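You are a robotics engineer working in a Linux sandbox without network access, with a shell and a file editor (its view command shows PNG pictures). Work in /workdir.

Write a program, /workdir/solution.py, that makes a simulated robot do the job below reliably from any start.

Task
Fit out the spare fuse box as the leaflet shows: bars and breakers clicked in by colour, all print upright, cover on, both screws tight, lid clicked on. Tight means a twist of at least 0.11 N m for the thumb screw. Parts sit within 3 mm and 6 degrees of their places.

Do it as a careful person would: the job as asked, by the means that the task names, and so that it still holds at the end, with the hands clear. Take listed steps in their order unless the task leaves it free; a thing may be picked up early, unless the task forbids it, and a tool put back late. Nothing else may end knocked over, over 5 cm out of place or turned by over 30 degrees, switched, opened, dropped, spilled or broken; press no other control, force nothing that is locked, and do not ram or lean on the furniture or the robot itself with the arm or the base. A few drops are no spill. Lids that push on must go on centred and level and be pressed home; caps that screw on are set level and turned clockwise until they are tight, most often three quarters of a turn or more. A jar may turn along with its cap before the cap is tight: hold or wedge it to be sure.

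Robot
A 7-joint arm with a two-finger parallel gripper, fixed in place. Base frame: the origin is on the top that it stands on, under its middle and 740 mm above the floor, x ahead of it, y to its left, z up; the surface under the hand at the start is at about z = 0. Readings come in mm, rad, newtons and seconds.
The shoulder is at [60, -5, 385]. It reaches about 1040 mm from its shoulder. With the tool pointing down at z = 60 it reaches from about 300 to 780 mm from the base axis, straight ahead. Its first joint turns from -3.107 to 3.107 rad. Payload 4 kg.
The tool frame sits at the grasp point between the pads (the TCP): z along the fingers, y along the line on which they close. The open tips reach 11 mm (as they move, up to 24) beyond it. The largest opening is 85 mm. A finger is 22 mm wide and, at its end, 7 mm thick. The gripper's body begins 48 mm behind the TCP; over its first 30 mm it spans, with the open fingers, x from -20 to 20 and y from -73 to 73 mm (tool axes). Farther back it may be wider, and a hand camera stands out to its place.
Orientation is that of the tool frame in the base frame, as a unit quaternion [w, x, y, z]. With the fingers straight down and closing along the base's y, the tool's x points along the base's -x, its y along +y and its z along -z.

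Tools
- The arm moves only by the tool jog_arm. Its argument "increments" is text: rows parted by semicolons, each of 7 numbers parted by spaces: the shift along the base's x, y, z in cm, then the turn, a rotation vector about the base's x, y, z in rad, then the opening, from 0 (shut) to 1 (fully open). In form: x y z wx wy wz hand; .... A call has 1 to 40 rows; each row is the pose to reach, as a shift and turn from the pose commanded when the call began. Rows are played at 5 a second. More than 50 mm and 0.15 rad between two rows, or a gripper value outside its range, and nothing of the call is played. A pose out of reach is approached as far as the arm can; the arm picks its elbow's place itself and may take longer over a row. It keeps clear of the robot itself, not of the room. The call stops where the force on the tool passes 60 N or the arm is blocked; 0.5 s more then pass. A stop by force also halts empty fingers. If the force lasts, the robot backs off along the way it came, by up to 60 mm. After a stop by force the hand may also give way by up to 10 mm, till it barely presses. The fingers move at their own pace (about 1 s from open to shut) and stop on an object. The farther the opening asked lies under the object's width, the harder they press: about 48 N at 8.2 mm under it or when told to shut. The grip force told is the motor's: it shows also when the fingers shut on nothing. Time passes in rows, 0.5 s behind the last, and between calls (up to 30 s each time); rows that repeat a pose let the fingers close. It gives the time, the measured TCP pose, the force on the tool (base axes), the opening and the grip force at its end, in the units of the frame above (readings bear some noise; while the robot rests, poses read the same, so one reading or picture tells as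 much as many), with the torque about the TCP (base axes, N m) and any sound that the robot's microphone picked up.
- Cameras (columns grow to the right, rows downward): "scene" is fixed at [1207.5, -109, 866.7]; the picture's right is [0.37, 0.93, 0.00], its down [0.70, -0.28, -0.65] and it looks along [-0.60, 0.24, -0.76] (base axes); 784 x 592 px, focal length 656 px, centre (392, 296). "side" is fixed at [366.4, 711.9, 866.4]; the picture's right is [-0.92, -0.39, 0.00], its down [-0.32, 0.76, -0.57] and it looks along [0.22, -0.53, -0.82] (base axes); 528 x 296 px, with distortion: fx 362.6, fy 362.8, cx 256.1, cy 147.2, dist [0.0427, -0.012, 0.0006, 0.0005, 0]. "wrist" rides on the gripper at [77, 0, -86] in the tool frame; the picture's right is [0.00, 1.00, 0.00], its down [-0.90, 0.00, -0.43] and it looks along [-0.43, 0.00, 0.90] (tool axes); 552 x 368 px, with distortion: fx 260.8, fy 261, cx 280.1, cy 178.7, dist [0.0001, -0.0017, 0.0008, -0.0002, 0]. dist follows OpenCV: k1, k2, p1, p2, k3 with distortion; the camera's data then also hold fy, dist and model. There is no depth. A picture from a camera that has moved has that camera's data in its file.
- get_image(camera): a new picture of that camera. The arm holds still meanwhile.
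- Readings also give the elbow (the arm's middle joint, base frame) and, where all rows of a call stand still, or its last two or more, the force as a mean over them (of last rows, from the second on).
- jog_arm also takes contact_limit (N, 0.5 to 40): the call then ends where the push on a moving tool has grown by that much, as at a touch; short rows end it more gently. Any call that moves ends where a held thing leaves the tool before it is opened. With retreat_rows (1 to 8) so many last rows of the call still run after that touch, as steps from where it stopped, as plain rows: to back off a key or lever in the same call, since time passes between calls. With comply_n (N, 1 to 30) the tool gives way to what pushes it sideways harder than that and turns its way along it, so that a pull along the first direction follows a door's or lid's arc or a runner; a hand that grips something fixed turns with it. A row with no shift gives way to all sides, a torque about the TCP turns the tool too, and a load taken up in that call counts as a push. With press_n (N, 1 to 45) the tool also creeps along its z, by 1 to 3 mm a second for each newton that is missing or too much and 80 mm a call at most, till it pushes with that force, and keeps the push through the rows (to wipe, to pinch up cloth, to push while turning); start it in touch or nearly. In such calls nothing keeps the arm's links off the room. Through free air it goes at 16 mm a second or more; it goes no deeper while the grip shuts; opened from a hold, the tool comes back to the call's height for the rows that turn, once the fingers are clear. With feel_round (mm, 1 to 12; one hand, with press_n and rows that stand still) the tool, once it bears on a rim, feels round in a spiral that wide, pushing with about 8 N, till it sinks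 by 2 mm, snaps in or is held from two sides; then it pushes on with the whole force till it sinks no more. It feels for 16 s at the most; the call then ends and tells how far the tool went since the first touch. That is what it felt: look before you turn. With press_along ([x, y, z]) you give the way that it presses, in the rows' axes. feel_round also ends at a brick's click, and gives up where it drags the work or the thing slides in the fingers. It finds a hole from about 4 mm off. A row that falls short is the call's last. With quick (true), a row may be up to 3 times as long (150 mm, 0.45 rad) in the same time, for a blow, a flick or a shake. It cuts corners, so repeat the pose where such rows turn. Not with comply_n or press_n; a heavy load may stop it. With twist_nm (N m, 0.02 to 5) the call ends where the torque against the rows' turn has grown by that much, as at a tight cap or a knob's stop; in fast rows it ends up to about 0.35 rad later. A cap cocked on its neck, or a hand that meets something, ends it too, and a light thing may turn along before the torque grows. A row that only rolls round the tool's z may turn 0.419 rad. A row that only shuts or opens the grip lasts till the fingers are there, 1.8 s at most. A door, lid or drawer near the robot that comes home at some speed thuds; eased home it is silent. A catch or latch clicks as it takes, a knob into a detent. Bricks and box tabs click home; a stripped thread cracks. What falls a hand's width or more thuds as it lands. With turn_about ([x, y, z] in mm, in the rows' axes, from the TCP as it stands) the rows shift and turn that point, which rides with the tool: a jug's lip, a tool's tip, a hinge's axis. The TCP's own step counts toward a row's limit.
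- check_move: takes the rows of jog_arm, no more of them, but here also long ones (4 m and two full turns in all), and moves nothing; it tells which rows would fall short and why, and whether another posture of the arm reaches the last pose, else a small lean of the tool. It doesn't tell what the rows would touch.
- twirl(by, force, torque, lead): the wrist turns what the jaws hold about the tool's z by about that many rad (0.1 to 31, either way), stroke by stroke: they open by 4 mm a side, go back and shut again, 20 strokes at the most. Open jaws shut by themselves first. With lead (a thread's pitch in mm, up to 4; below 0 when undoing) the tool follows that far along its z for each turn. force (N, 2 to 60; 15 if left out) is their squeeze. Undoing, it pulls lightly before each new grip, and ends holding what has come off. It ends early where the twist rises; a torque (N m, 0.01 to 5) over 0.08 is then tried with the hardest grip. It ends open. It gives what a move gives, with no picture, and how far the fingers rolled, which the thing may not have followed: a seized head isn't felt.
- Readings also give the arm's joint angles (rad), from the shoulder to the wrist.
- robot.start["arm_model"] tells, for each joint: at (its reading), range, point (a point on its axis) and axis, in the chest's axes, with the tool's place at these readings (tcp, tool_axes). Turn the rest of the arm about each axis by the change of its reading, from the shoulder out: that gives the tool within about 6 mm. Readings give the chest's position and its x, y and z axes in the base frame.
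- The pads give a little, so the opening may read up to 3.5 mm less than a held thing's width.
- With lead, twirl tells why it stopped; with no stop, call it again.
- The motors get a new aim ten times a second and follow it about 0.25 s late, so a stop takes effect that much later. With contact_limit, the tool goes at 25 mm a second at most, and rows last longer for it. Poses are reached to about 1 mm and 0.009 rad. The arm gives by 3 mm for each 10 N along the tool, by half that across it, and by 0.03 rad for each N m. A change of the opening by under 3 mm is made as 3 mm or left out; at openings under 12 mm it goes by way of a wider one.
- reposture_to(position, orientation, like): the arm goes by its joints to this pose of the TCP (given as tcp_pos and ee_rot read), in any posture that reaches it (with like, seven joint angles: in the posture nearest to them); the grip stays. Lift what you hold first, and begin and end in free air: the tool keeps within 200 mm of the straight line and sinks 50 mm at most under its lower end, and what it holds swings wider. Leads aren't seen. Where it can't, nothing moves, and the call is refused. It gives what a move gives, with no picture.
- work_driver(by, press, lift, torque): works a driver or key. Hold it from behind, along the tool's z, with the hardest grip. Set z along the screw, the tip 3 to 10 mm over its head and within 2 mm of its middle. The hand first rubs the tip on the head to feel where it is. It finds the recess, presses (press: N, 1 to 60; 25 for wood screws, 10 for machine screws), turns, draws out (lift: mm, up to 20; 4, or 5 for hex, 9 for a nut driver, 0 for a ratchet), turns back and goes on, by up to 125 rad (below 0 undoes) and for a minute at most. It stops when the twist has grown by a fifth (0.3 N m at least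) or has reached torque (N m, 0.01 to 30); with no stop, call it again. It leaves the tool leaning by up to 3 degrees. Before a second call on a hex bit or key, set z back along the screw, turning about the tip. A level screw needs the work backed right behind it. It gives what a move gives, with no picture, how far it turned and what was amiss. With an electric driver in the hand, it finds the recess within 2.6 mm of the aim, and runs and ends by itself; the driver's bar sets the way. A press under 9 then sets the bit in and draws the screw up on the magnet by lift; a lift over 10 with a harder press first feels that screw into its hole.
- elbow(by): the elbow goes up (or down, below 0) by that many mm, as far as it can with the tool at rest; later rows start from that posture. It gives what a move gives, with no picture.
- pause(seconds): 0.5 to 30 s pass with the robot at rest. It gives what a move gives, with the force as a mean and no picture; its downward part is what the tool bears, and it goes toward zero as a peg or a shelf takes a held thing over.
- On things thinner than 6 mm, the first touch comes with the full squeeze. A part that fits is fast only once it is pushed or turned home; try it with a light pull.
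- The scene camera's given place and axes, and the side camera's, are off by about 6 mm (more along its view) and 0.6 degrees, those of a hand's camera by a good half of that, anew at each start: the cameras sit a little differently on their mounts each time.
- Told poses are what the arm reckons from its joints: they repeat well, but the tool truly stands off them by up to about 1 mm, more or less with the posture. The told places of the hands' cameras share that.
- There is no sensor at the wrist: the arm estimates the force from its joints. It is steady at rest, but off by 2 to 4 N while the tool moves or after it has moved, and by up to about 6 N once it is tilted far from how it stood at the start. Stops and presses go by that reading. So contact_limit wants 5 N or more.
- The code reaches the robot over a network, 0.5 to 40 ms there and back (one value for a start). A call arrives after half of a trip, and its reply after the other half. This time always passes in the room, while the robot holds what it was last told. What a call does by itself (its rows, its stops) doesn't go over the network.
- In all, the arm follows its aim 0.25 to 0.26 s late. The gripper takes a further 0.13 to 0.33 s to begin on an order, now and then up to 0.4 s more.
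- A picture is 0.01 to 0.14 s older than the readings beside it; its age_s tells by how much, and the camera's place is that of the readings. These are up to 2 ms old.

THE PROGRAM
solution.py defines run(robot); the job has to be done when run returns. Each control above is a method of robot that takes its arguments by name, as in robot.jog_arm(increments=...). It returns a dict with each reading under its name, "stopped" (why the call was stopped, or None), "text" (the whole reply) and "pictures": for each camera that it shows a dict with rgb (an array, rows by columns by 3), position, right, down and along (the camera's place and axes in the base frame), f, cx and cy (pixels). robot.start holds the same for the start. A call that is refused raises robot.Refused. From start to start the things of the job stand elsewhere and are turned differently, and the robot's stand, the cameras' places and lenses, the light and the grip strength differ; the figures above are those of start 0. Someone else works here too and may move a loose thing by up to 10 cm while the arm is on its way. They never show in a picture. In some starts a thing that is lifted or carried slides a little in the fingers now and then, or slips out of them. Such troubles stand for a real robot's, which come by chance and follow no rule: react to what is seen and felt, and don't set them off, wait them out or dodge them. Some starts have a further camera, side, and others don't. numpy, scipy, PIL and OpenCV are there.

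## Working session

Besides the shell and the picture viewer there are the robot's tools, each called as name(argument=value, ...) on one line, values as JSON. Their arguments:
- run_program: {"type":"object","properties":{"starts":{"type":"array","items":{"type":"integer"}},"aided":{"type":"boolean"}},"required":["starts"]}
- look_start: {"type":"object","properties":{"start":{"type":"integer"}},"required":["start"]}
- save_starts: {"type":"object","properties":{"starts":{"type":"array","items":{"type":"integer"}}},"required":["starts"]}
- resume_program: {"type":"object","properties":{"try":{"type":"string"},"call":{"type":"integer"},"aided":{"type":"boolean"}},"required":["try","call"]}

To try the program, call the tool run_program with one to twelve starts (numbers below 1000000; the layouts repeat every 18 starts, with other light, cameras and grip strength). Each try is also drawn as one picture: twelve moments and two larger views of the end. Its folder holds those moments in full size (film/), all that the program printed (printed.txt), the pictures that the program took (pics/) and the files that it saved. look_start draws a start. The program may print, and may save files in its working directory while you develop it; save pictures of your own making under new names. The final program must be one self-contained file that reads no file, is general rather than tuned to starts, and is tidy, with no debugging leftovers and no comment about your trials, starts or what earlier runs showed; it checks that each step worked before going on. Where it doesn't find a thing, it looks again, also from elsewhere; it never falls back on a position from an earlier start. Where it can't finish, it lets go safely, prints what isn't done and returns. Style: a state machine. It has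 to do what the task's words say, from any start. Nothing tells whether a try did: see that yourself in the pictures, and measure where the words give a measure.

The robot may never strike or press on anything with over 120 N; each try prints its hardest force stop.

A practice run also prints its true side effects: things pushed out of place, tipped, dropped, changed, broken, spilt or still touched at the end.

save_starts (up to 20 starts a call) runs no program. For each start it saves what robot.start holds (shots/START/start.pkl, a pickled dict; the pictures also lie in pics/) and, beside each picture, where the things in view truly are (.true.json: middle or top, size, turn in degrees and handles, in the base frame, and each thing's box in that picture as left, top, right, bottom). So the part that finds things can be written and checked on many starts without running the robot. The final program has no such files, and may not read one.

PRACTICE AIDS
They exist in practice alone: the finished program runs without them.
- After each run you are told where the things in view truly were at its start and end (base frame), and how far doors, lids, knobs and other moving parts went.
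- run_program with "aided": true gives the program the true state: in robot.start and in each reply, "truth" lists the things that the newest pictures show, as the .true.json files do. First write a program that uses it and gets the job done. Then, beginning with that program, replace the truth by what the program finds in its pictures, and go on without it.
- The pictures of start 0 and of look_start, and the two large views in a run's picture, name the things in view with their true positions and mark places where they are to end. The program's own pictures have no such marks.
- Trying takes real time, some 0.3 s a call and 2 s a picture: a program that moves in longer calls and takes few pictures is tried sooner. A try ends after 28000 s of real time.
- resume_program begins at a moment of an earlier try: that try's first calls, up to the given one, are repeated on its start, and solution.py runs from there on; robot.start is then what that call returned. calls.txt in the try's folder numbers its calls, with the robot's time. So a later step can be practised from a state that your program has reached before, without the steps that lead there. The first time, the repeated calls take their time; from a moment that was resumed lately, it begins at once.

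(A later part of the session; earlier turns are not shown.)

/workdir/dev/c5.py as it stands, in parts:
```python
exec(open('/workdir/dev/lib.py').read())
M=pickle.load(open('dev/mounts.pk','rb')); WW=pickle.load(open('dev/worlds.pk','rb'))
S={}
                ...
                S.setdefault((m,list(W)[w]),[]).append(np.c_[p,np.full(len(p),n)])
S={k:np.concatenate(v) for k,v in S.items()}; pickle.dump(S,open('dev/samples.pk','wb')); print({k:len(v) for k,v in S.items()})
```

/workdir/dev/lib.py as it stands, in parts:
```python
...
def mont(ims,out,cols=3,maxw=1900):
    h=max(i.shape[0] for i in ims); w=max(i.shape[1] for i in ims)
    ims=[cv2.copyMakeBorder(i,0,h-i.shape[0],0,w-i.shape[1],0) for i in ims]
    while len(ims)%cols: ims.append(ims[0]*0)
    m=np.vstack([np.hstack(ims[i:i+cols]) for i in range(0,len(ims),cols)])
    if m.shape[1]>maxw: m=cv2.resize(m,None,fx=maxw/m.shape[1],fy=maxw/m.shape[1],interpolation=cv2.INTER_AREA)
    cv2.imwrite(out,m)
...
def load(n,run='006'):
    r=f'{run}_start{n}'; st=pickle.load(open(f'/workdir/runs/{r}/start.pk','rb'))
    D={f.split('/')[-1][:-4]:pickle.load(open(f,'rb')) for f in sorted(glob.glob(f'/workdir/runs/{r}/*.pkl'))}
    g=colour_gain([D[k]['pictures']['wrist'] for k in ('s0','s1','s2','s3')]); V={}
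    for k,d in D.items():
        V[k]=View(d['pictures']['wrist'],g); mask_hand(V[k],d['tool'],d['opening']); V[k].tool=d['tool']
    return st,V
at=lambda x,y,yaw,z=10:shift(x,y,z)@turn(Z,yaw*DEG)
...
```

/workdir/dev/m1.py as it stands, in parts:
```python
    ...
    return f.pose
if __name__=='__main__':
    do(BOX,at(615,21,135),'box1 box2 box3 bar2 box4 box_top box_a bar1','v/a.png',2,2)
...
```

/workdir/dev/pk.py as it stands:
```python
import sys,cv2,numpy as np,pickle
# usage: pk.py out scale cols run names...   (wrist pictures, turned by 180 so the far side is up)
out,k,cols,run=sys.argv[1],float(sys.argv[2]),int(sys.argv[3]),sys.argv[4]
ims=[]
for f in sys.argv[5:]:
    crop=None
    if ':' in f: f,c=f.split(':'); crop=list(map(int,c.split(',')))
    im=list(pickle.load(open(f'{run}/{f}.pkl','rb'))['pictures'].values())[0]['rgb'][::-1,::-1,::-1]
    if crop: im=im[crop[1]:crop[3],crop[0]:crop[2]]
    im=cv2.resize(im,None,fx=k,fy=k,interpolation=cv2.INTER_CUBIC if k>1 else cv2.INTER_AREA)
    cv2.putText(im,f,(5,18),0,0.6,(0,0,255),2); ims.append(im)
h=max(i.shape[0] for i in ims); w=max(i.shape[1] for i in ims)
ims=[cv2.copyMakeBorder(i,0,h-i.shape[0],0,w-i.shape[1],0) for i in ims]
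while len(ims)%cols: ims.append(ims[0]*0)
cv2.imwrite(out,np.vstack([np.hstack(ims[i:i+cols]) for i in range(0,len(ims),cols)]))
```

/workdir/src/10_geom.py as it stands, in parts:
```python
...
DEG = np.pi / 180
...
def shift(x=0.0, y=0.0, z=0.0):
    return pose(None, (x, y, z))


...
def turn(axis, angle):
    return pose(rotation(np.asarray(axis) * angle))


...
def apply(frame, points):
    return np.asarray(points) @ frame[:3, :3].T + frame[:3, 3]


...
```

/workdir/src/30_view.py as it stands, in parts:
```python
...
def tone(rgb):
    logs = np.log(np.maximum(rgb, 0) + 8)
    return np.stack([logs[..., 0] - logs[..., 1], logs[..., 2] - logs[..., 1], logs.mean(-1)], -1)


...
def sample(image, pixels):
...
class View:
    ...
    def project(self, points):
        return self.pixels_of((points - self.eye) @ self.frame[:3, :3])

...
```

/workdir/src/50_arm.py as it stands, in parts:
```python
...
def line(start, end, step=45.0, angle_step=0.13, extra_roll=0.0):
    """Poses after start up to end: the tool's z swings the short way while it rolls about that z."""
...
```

```bash
cd /workdir && cat > dev/c6.py <<'E'
exec(open('/workdir/dev/lib.py').read())
S=pickle.load(open('dev/samples.pk','rb')); MN='AIR WHITE BLACK GREEN RED BLUE YELLOW PURPLE BRASS STEEL WOOD SMOKE MAT TABLE PAPER'.split()
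ims=[]
def plot(x,y,rx,ry,title,col):
    im=np.full((220,220,3),255,np.uint8); px=((x-rx[0])/(rx[1]-rx[0])*220).astype(int); py=((ry[1]-y)/(ry[1]-ry[0])*220).astype(int); ok=(px>=0)&(px<220)&(py>=0)&(py<220)
    cv2.line(im,(int(-rx[0]/(rx[1]-rx[0])*220),0),(int(-rx[0]/(rx[1]-rx[0])*220),220),(200,200,200)); cv2.line(im,(0,int(ry[1]/(ry[1]-ry[0])*220)),(220,int(ry[1]/(ry[1]-ry[0])*220)),(200,200,200))
    im[py[ok],px[ok]]=col[ok]; cv2.putText(im,title,(3,14),0,.45,(0,0,0),1); cv2.rectangle(im,(0,0),(219,219),(0,0,0)); return im
pal=np.random.default_rng(1).integers(0,220,(18,3))
for m in range(1,14):
    p=np.concatenate([v for k,v in S.items() if k[0]==m and (k[1]!='box' or m in(1,8,9))]); p=p[np.random.permutation(len(p))[:6000]]; t=tone(p[:,:3]); col=pal[p[:,3].astype(int)]
    r=1.6 if 3<=m<=8 or m==10 else .4
    ims.append(plot(t[:,0],t[:,1],(-r,r),(-r,r),f'{MN[m]} +-{r}',col)); a=t[:,1] if m in(6,8,9,7,5) else t[:,0]
    ims.append(plot(a,t[:,2],(-r,r),(2.5,5.7),'L 2.5..5.7',col))
    print(MN[m],np.percentile(t,[2,16,50,84,98],axis=0).T.round(2).tolist())
mont(ims,'v/a.png',8)
E
python3 dev/c6.py
```

```text
WHITE [[-0.05, -0.02, 0.01, 0.03, 0.06], [-0.15, -0.11, -0.08, -0.06, -0.03], [3.89, 4.36, 4.79, 5.12, 5.31]]
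BLACK [[-0.17, -0.02, 0.02, 0.08, 0.45], [-0.34, -0.11, -0.05, -0.01, 0.21], [2.93, 3.36, 3.72, 4.08, 4.49]]
GREEN [[-1.48, -1.2, -0.95, -0.69, -0.38], [-0.77, -0.69, -0.62, -0.52, -0.33], [3.12, 3.77, 4.07, 4.4, 4.79]]
RED [[0.06, 0.82, 1.0, 1.17, 1.25], [-0.2, -0.15, -0.11, -0.08, -0.04], [3.43, 3.76, 4.07, 4.29, 4.52]]
BLUE [[-1.12, -0.79, -0.57, -0.33, -0.18], [0.29, 0.39, 0.49, 0.54, 0.58], [3.54, 3.89, 4.39, 4.62, 4.89]]
YELLOW [[0.12, 0.17, 0.2, 0.23, 0.25], [-1.31, -1.14, -0.99, -0.85, -0.43], [3.56, 4.0, 4.27, 4.6, 4.79]]
PURPLE [[0.19, 0.33, 0.42, 0.48, 0.52], [0.23, 0.41, 0.59, 0.65, 0.69], [3.8, 4.01, 4.27, 4.41, 4.57]]
BRASS [[-0.07, 0.13, 0.24, 0.29, 0.32], [-1.05, -0.91, -0.8, -0.49, -0.02], [3.75, 4.09, 4.39, 4.84, 5.4]]
STEEL [[-0.08, -0.03, 0.01, 0.04, 0.08], [-0.26, -0.23, -0.11, -0.04, 0.0], [4.18, 4.45, 4.78, 5.15, 5.5]]
WOOD [[0.11, 0.2, 0.25, 0.3, 0.33], [-0.49, -0.44, -0.37, -0.29, -0.21], [3.45, 4.17, 4.67, 4.82, 4.94]]
SMOKE [[-0.16, -0.1, -0.06, -0.02, 0.03], [-0.1, -0.06, -0.04, -0.03, -0.0], [3.52, 4.3, 4.46, 4.76, 5.24]]
MAT [[-0.21, -0.19, -0.17, -0.15, -0.11], [-0.15, -0.1, -0.07, -0.06, -0.04], [3.6, 4.13, 4.47, 4.58, 4.67]]
TABLE [[-0.04, 0.02, 0.04, 0.06, 0.13], [-0.2, -0.14, -0.12, -0.1, -0.09], [4.26, 4.8, 5.04, 5.14, 5.25]]
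```

View /workdir/v/a.png

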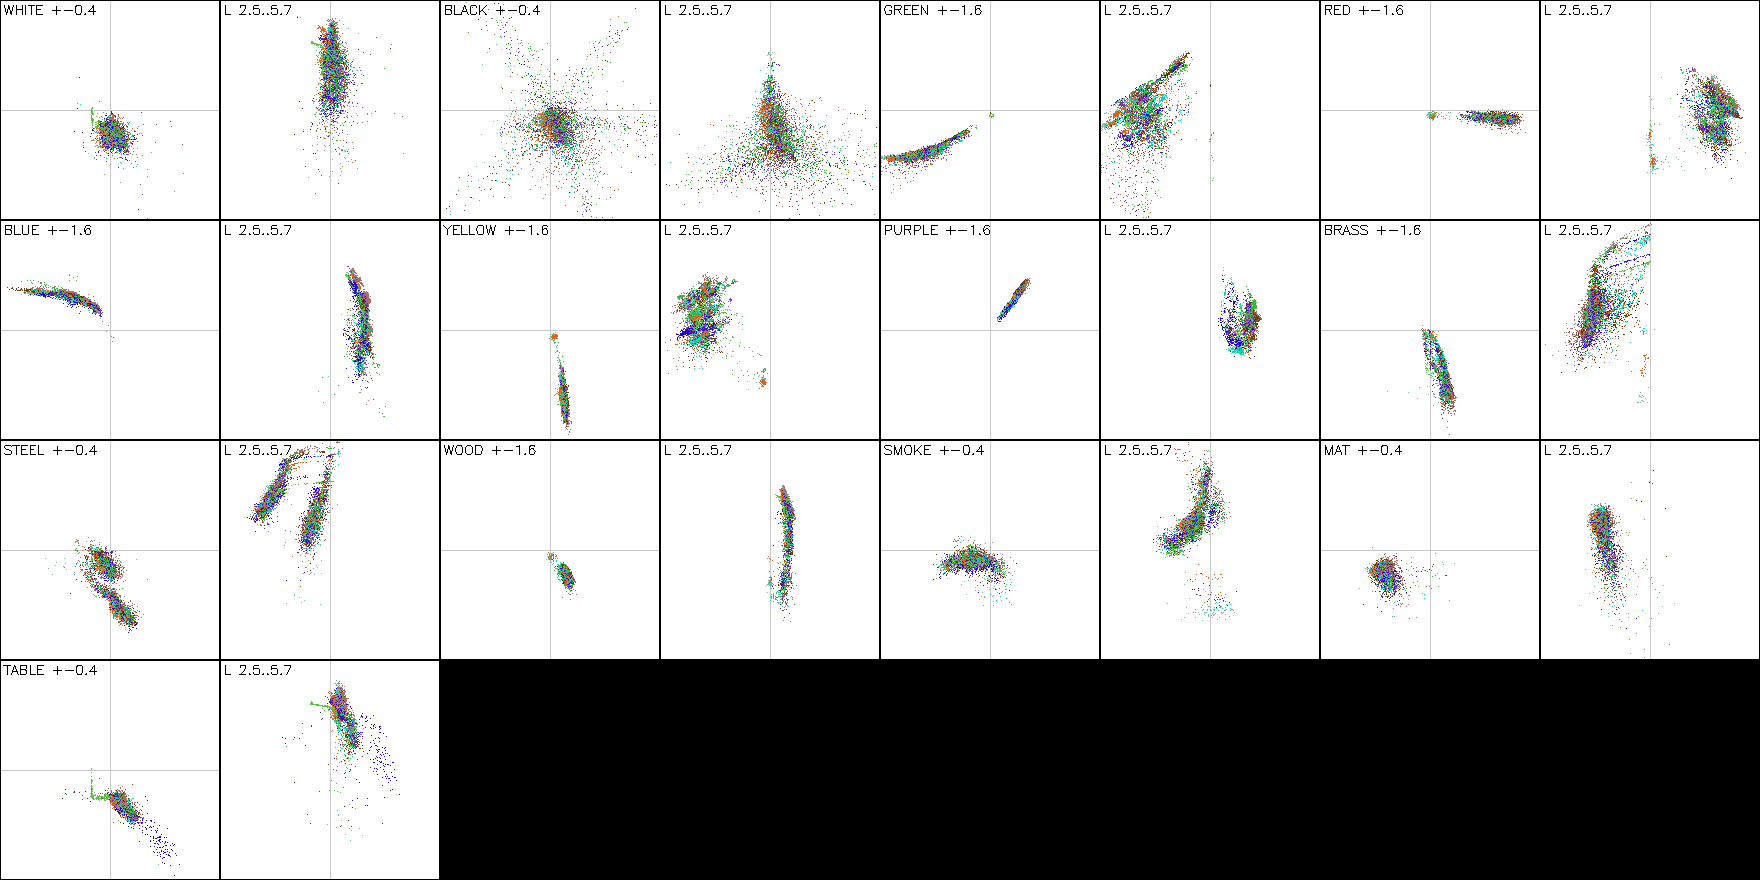

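```bash
cd /workdir && cat > dev/c7.py <<'E'
exec(open('/workdir/dev/lib.py').read())
S=pickle.load(open('dev/samples.pk','rb')); MN='AIR WHITE BLACK GREEN RED BLUE YELLOW PURPLE BRASS STEEL WOOD SMOKE MAT TABLE PAPER'.split()
def tn(p):
    m=p.mean(-1)+8; return np.c_[(p[:,0]-p[:,1])/m,(p[:,2]-p[:,1])/m,np.log(m)]
for m in range(1,14):
  for grp in (0,1):
    L=[v for k,v in S.items() if k[0]==m and (k[1]=='box')==grp]
    if not L: continue
    t=tn(np.concatenate(L)[:,:3]); c=np.median(t[:,:2],0); d=t[:,:2]-c; ok=np.linalg.norm(d,axis=1)<np.percentile(np.linalg.norm(d,axis=1),92)
    u=np.linalg.svd(d[ok],full_matrices=False)[2]; a=d@u[0]; b=d@u[1]
    print(MN[m],'box' if grp else '',[ (c+u[0]*x).round(2).tolist() for x in np.percentile(a,[2,10,90,98])],'w',np.percentile(np.abs(b),[68,95]).round(3),'L',np.percentile(t[:,2],[1,5,50,95,99]).round(2))
E
python3 dev/c7.py
```

```text
WHITE  [[-0.02, -0.03], [-0.01, -0.05], [0.03, -0.12], [0.04, -0.14]] w [0.02 0.05] L [3.7  4.1  4.77 5.28 5.35]
WHITE box [[0.05, -0.13], [0.04, -0.11], [-0.0, -0.06], [-0.02, -0.04]] w [0.01 0.04] L [3.54 4.12 4.9  5.21 5.29]
BLACK  [[-0.14, 0.09], [-0.02, -0.01], [0.11, -0.13], [0.32, -0.32]] w [0.04 0.24] L [2.84 3.11 3.72 4.37 4.55]
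BLACK box [[0.67, -0.68], [0.61, -0.62], [-0.02, -0.05], [-0.03, -0.04]] w [0.04 0.23] L [2.33 2.87 3.78 4.19 4.61]
GREEN  [[-0.37, -0.41], [-0.56, -0.51], [-1.21, -0.86], [-1.33, -0.93]] w [0.04 0.07] L [3.05 3.62 4.17 4.75 4.84]
GREEN box [[-1.1, -0.85], [-0.9, -0.71], [-0.18, -0.19], [-0.07, -0.11]] w [0.03 0.07] L [3.46 3.88 4.57 5.06 5.21]
RED  [[1.39, -0.07], [1.34, -0.07], [0.83, -0.06], [0.05, -0.05]] w [0.02 0.04] L [3.34 3.74 4.23 4.55 4.67]
RED box [[0.2, -0.04], [0.33, -0.05], [1.18, -0.08], [1.33, -0.09]] w [0.01 0.03] L [4.03 4.25 4.74 5.08 5.26]
BLUE  [[-0.63, 0.77], [-0.56, 0.72], [-0.19, 0.43], [-0.12, 0.36]] w [0.04 0.08] L [3.57 3.74 4.48 4.87 4.95]
BLUE box [[-0.01, -0.01], [-0.07, 0.08], [-0.38, 0.57], [-0.47, 0.72]] w [0.03 0.07] L [3.45 4.02 4.71 5.17 5.4 ]
YELLOW  [[0.31, -0.87], [0.29, -0.82], [0.22, -0.61], [0.14, -0.36]] w [0.04 0.06] L [3.36 4.   4.4  4.83 4.9 ]
YELLOW box [[-0.01, -0.05], [0.08, -0.3], [0.24, -0.75], [0.27, -0.83]] w [0.03 0.09] L [4.36 4.49 4.92 5.19 5.58]
PURPLE  [[0.2, 0.21], [0.25, 0.33], [0.39, 0.62], [0.41, 0.65]] w [0.02 0.05] L [3.8  3.88 4.3  4.53 4.67]
PURPLE box [[0.03, 0.01], [0.1, 0.11], [0.36, 0.5], [0.41, 0.58]] w [0.02 0.07] L [4.03 4.25 4.77 5.17 5.55]
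BRASS  [[0.39, -0.71], [0.36, -0.67], [-0.03, -0.2], [-0.14, -0.06]] w [0.06 0.12] L [3.79 4.01 4.51 5.36 5.48]
BRASS box [[0.18, -0.19], [0.27, -0.5], [0.33, -0.69], [0.35, -0.73]] w [0.05 0.11] L [3.51 4.03 4.46 4.84 5.04]Traceback (most recent call last):
  File "/workdir/dev/c7.py", line 10, in <module>
    u=np.linalg.svd(d[ok],full_matrices=False)[2]; a=d@u[0]; b=d@u[1]
                                                       ~^^^
IndexError: index 0 is out of bounds for axis 0 with size 0
```

```bash
cd /workdir && cat > dev/c8.py <<'E'
exec(open('/workdir/dev/lib.py').read())
M=pickle.load(open('dev/mounts.pk','rb')); WW=pickle.load(open('dev/worlds.pk','rb'))
def ortho(v,T,xr,yr,k):
    g=np.stack(np.meshgrid(np.arange(xr[0],xr[1],1/k),np.arange(yr[1],yr[0],-1/k)),-1); P=apply(T,np.c_[g.reshape(-1,2),np.zeros(g.size//2)])
    return np.clip(sample(v.rgb,v.project(P)).reshape(*g.shape[:2],3)[:,:,::-1]*1.3,0,255).astype(np.uint8).copy()
def ticks(im,xr,yr,k,s):
    for x in range(int(np.ceil(xr[0]/s)*s),int(xr[1]),s): cv2.line(im,(int((x-xr[0])*k),0),(int((x-xr[0])*k),8),(0,0,255)); cv2.putText(im,str(x),(int((x-xr[0])*k),20),0,.4,(0,0,255))
    for y in range(int(np.ceil(yr[0]/s)*s),int(yr[1]),s): cv2.line(im,(0,int((yr[1]-y)*k)),(8,int((yr[1]-y)*k)),(0,0,255)); cv2.putText(im,str(y),(10,int((yr[1]-y)*k)),0,.4,(0,0,255))
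    return im
if __name__=='__main__':
    ims=[]
    for n in (4,10):
        st,V=load(n); W=WW[n]
        for v in V.values(): v.frame=v.told@M[n]
        ims.append(ticks(ortho(V['s3'],W['cover']@shift(0,0,40),(-130,130),(-80,80),3),(-130,130),(-80,80),3,20))
    for n in (4,10):
        st,V=load(n)
        for v in V.values(): v.frame=v.told@M[n]
        t=[t for t in st['truth'] if 'leaflet' in t['name']][0]; print(t)
        T=at(*t['centre'][:2],t['yaw'],0)@shift(0,-96,0)@turn(X,63*DEG)
        ims.append(ticks(ortho(V['leaf'],T,(-240,240),(-30,320),1.8),(-240,240),(-30,320),1.8,50))
    mont(ims,'v/a.png',2)
E
python3 dev/c8.py; python3 dev/pk.py v/b.png 1 3 runs/004_start5 leaf0 leaf1 leaf2 leaf4 leaf5 leaf6
```

```text
Traceback (most recent call last):
  File "/workdir/dev/c8.py", line 19, in <module>
    t=[t for t in st['truth'] if 'leaflet' in t['name']][0]; print(t)
      ~~~~~~~~~~~~~~~~~~~~~~~~~~~~~~~~~~~~~~~~~~~~~~~~~~^^^
IndexError: list index out of range
```

View /workdir/v/a.png

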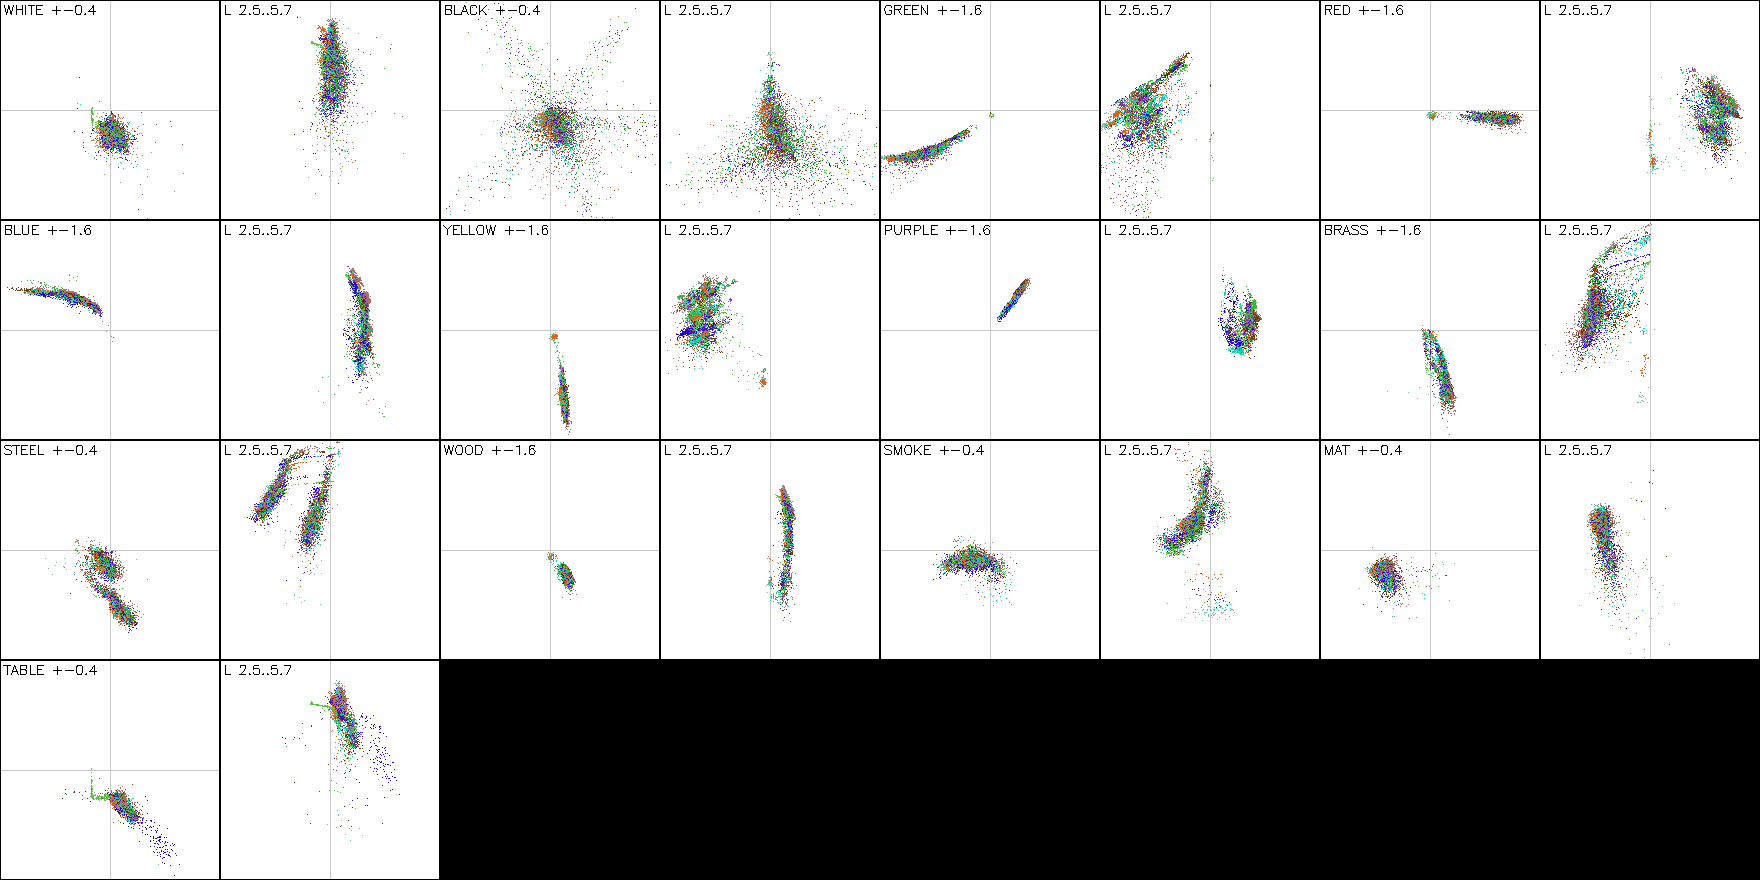

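```bash
cd /workdir && python3 - <<'E'
import pickle,numpy as np
for n in [0,1,3,4,7,9,10,14,16,17]:
    st=pickle.load(open(f'runs/006_start{n}/start.pk','rb')); tr={t['name']:t for t in st['truth']}
    B=np.array(tr['ten amp breaker']['centre'][:2])+[153.5,-129]; u=np.array([-.7071,.7071]); v=np.array([-.7071,-.7071])
    f=lambda k:(np.round([(tr[k]['centre'][:2]-B)@u,(tr[k]['centre'][:2]-B)@v]).tolist(),tr[k]['yaw']) if k in tr else None
    print(n,B,'leaf',f('fuse box leaflet'),'box',f('spare fuse box'),'cover',f('fuse box cover'),tr['fuse box cover']['centre'][:2],'lid',tr['smoked lid']['centre'][:2],tr['smoked lid']['yaw'])
E
sed -i 's/    for n in (4,10):\n        st,V=load(n)\n/X/' dev/c8.py; python3 - <<'E'
s=open('/workdir/dev/c8.py').read().replace("for n in (4,10):\n        st,V=load(n)\n","for n in (0,17):\n        st,V=load(n)\n"); open('/workdir/dev/c8.py','w').write(s)
E
python3 dev/c8.py
```

```text
0 [569.5 117. ] leaf ([11.0, 297.0], 132.0) box ([9.0, 48.0], -41.0) cover ([-290.0, -55.0], 135.0) [813.0, -49.0] lid [706.0, -196.0] -32.0
1 [616.5  80. ] leaf ([8.0, 312.0], 141.0) box ([-0.0, 34.0], 135.0) cover ([-289.0, -58.0], 135.0) [862.0, -83.0] lid [754.0, -217.0] -22.0
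3 [604.5 -60. ] leaf ([-59.0, 296.0], 134.0) box ([-8.0, 13.0], -47.0) cover ([-377.0, -56.0], 137.0) [911.0, -287.0] lid [704.0, -290.0] -58.0
4 [569.5 -24. ] leaf None box ([25.0, 7.0], -39.0) cover ([-322.0, -79.0], -34.0) [853.0, -196.0] lid [711.0, -324.0] 68.0
7 [569.5  46. ] leaf ([5.0, 309.0], 137.0) box ([0.0, 36.0], 135.0) cover ([-290.0, -55.0], 135.0) [813.0, -120.0] lid [700.0, -249.0] 103.0
9 [639.5  48. ] leaf None box ([-0.0, 35.0], 135.0) cover ([-368.0, -68.0], 141.0) [948.0, -164.0] lid [823.0, -278.0] -74.0
10 [604.5  11. ] leaf ([-83.0, 280.0], 140.0) box ([-0.0, 35.0], 135.0) cover ([-291.0, -55.0], 135.0) [849.0, -156.0] lid [707.0, -222.0] -46.0
14 [569.5  46. ] leaf ([-30.0, 294.0], 134.0) box ([20.0, 40.0], 141.0) cover ([-290.0, -55.0], 135.0) [813.0, -120.0] lid [654.0, -175.0] -58.0
16 [569.5  46. ] leaf ([7.0, 273.0], 132.0) box ([0.0, 36.0], 135.0) cover ([-290.0, -55.0], 135.0) [813.0, -120.0] lid [755.0, -278.0] 144.0
17 [604.5 -60. ] leaf ([-17.0, 291.0], 132.0) box ([-0.0, 35.0], 135.0) cover ([-290.0, -56.0], 135.0) [849.0, -226.0] lid [735.0, -311.0] 135.0
{'name': 'fuse box leaflet', 'centre': [352.0, -85.0, 133.0], 'size': [420.0, 193.0, 265.0], 'yaw': 132.0, 'tilt': 0, 'foot_top_z': [0.0, 265.0]}
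{'name': 'fuse box leaflet', 'centre': [411.0, -278.0, 133.0], 'size': [420.0, 193.0, 265.0], 'yaw': 132.0, 'tilt': 0, 'foot_top_z': [0.0, 265.0]}
```

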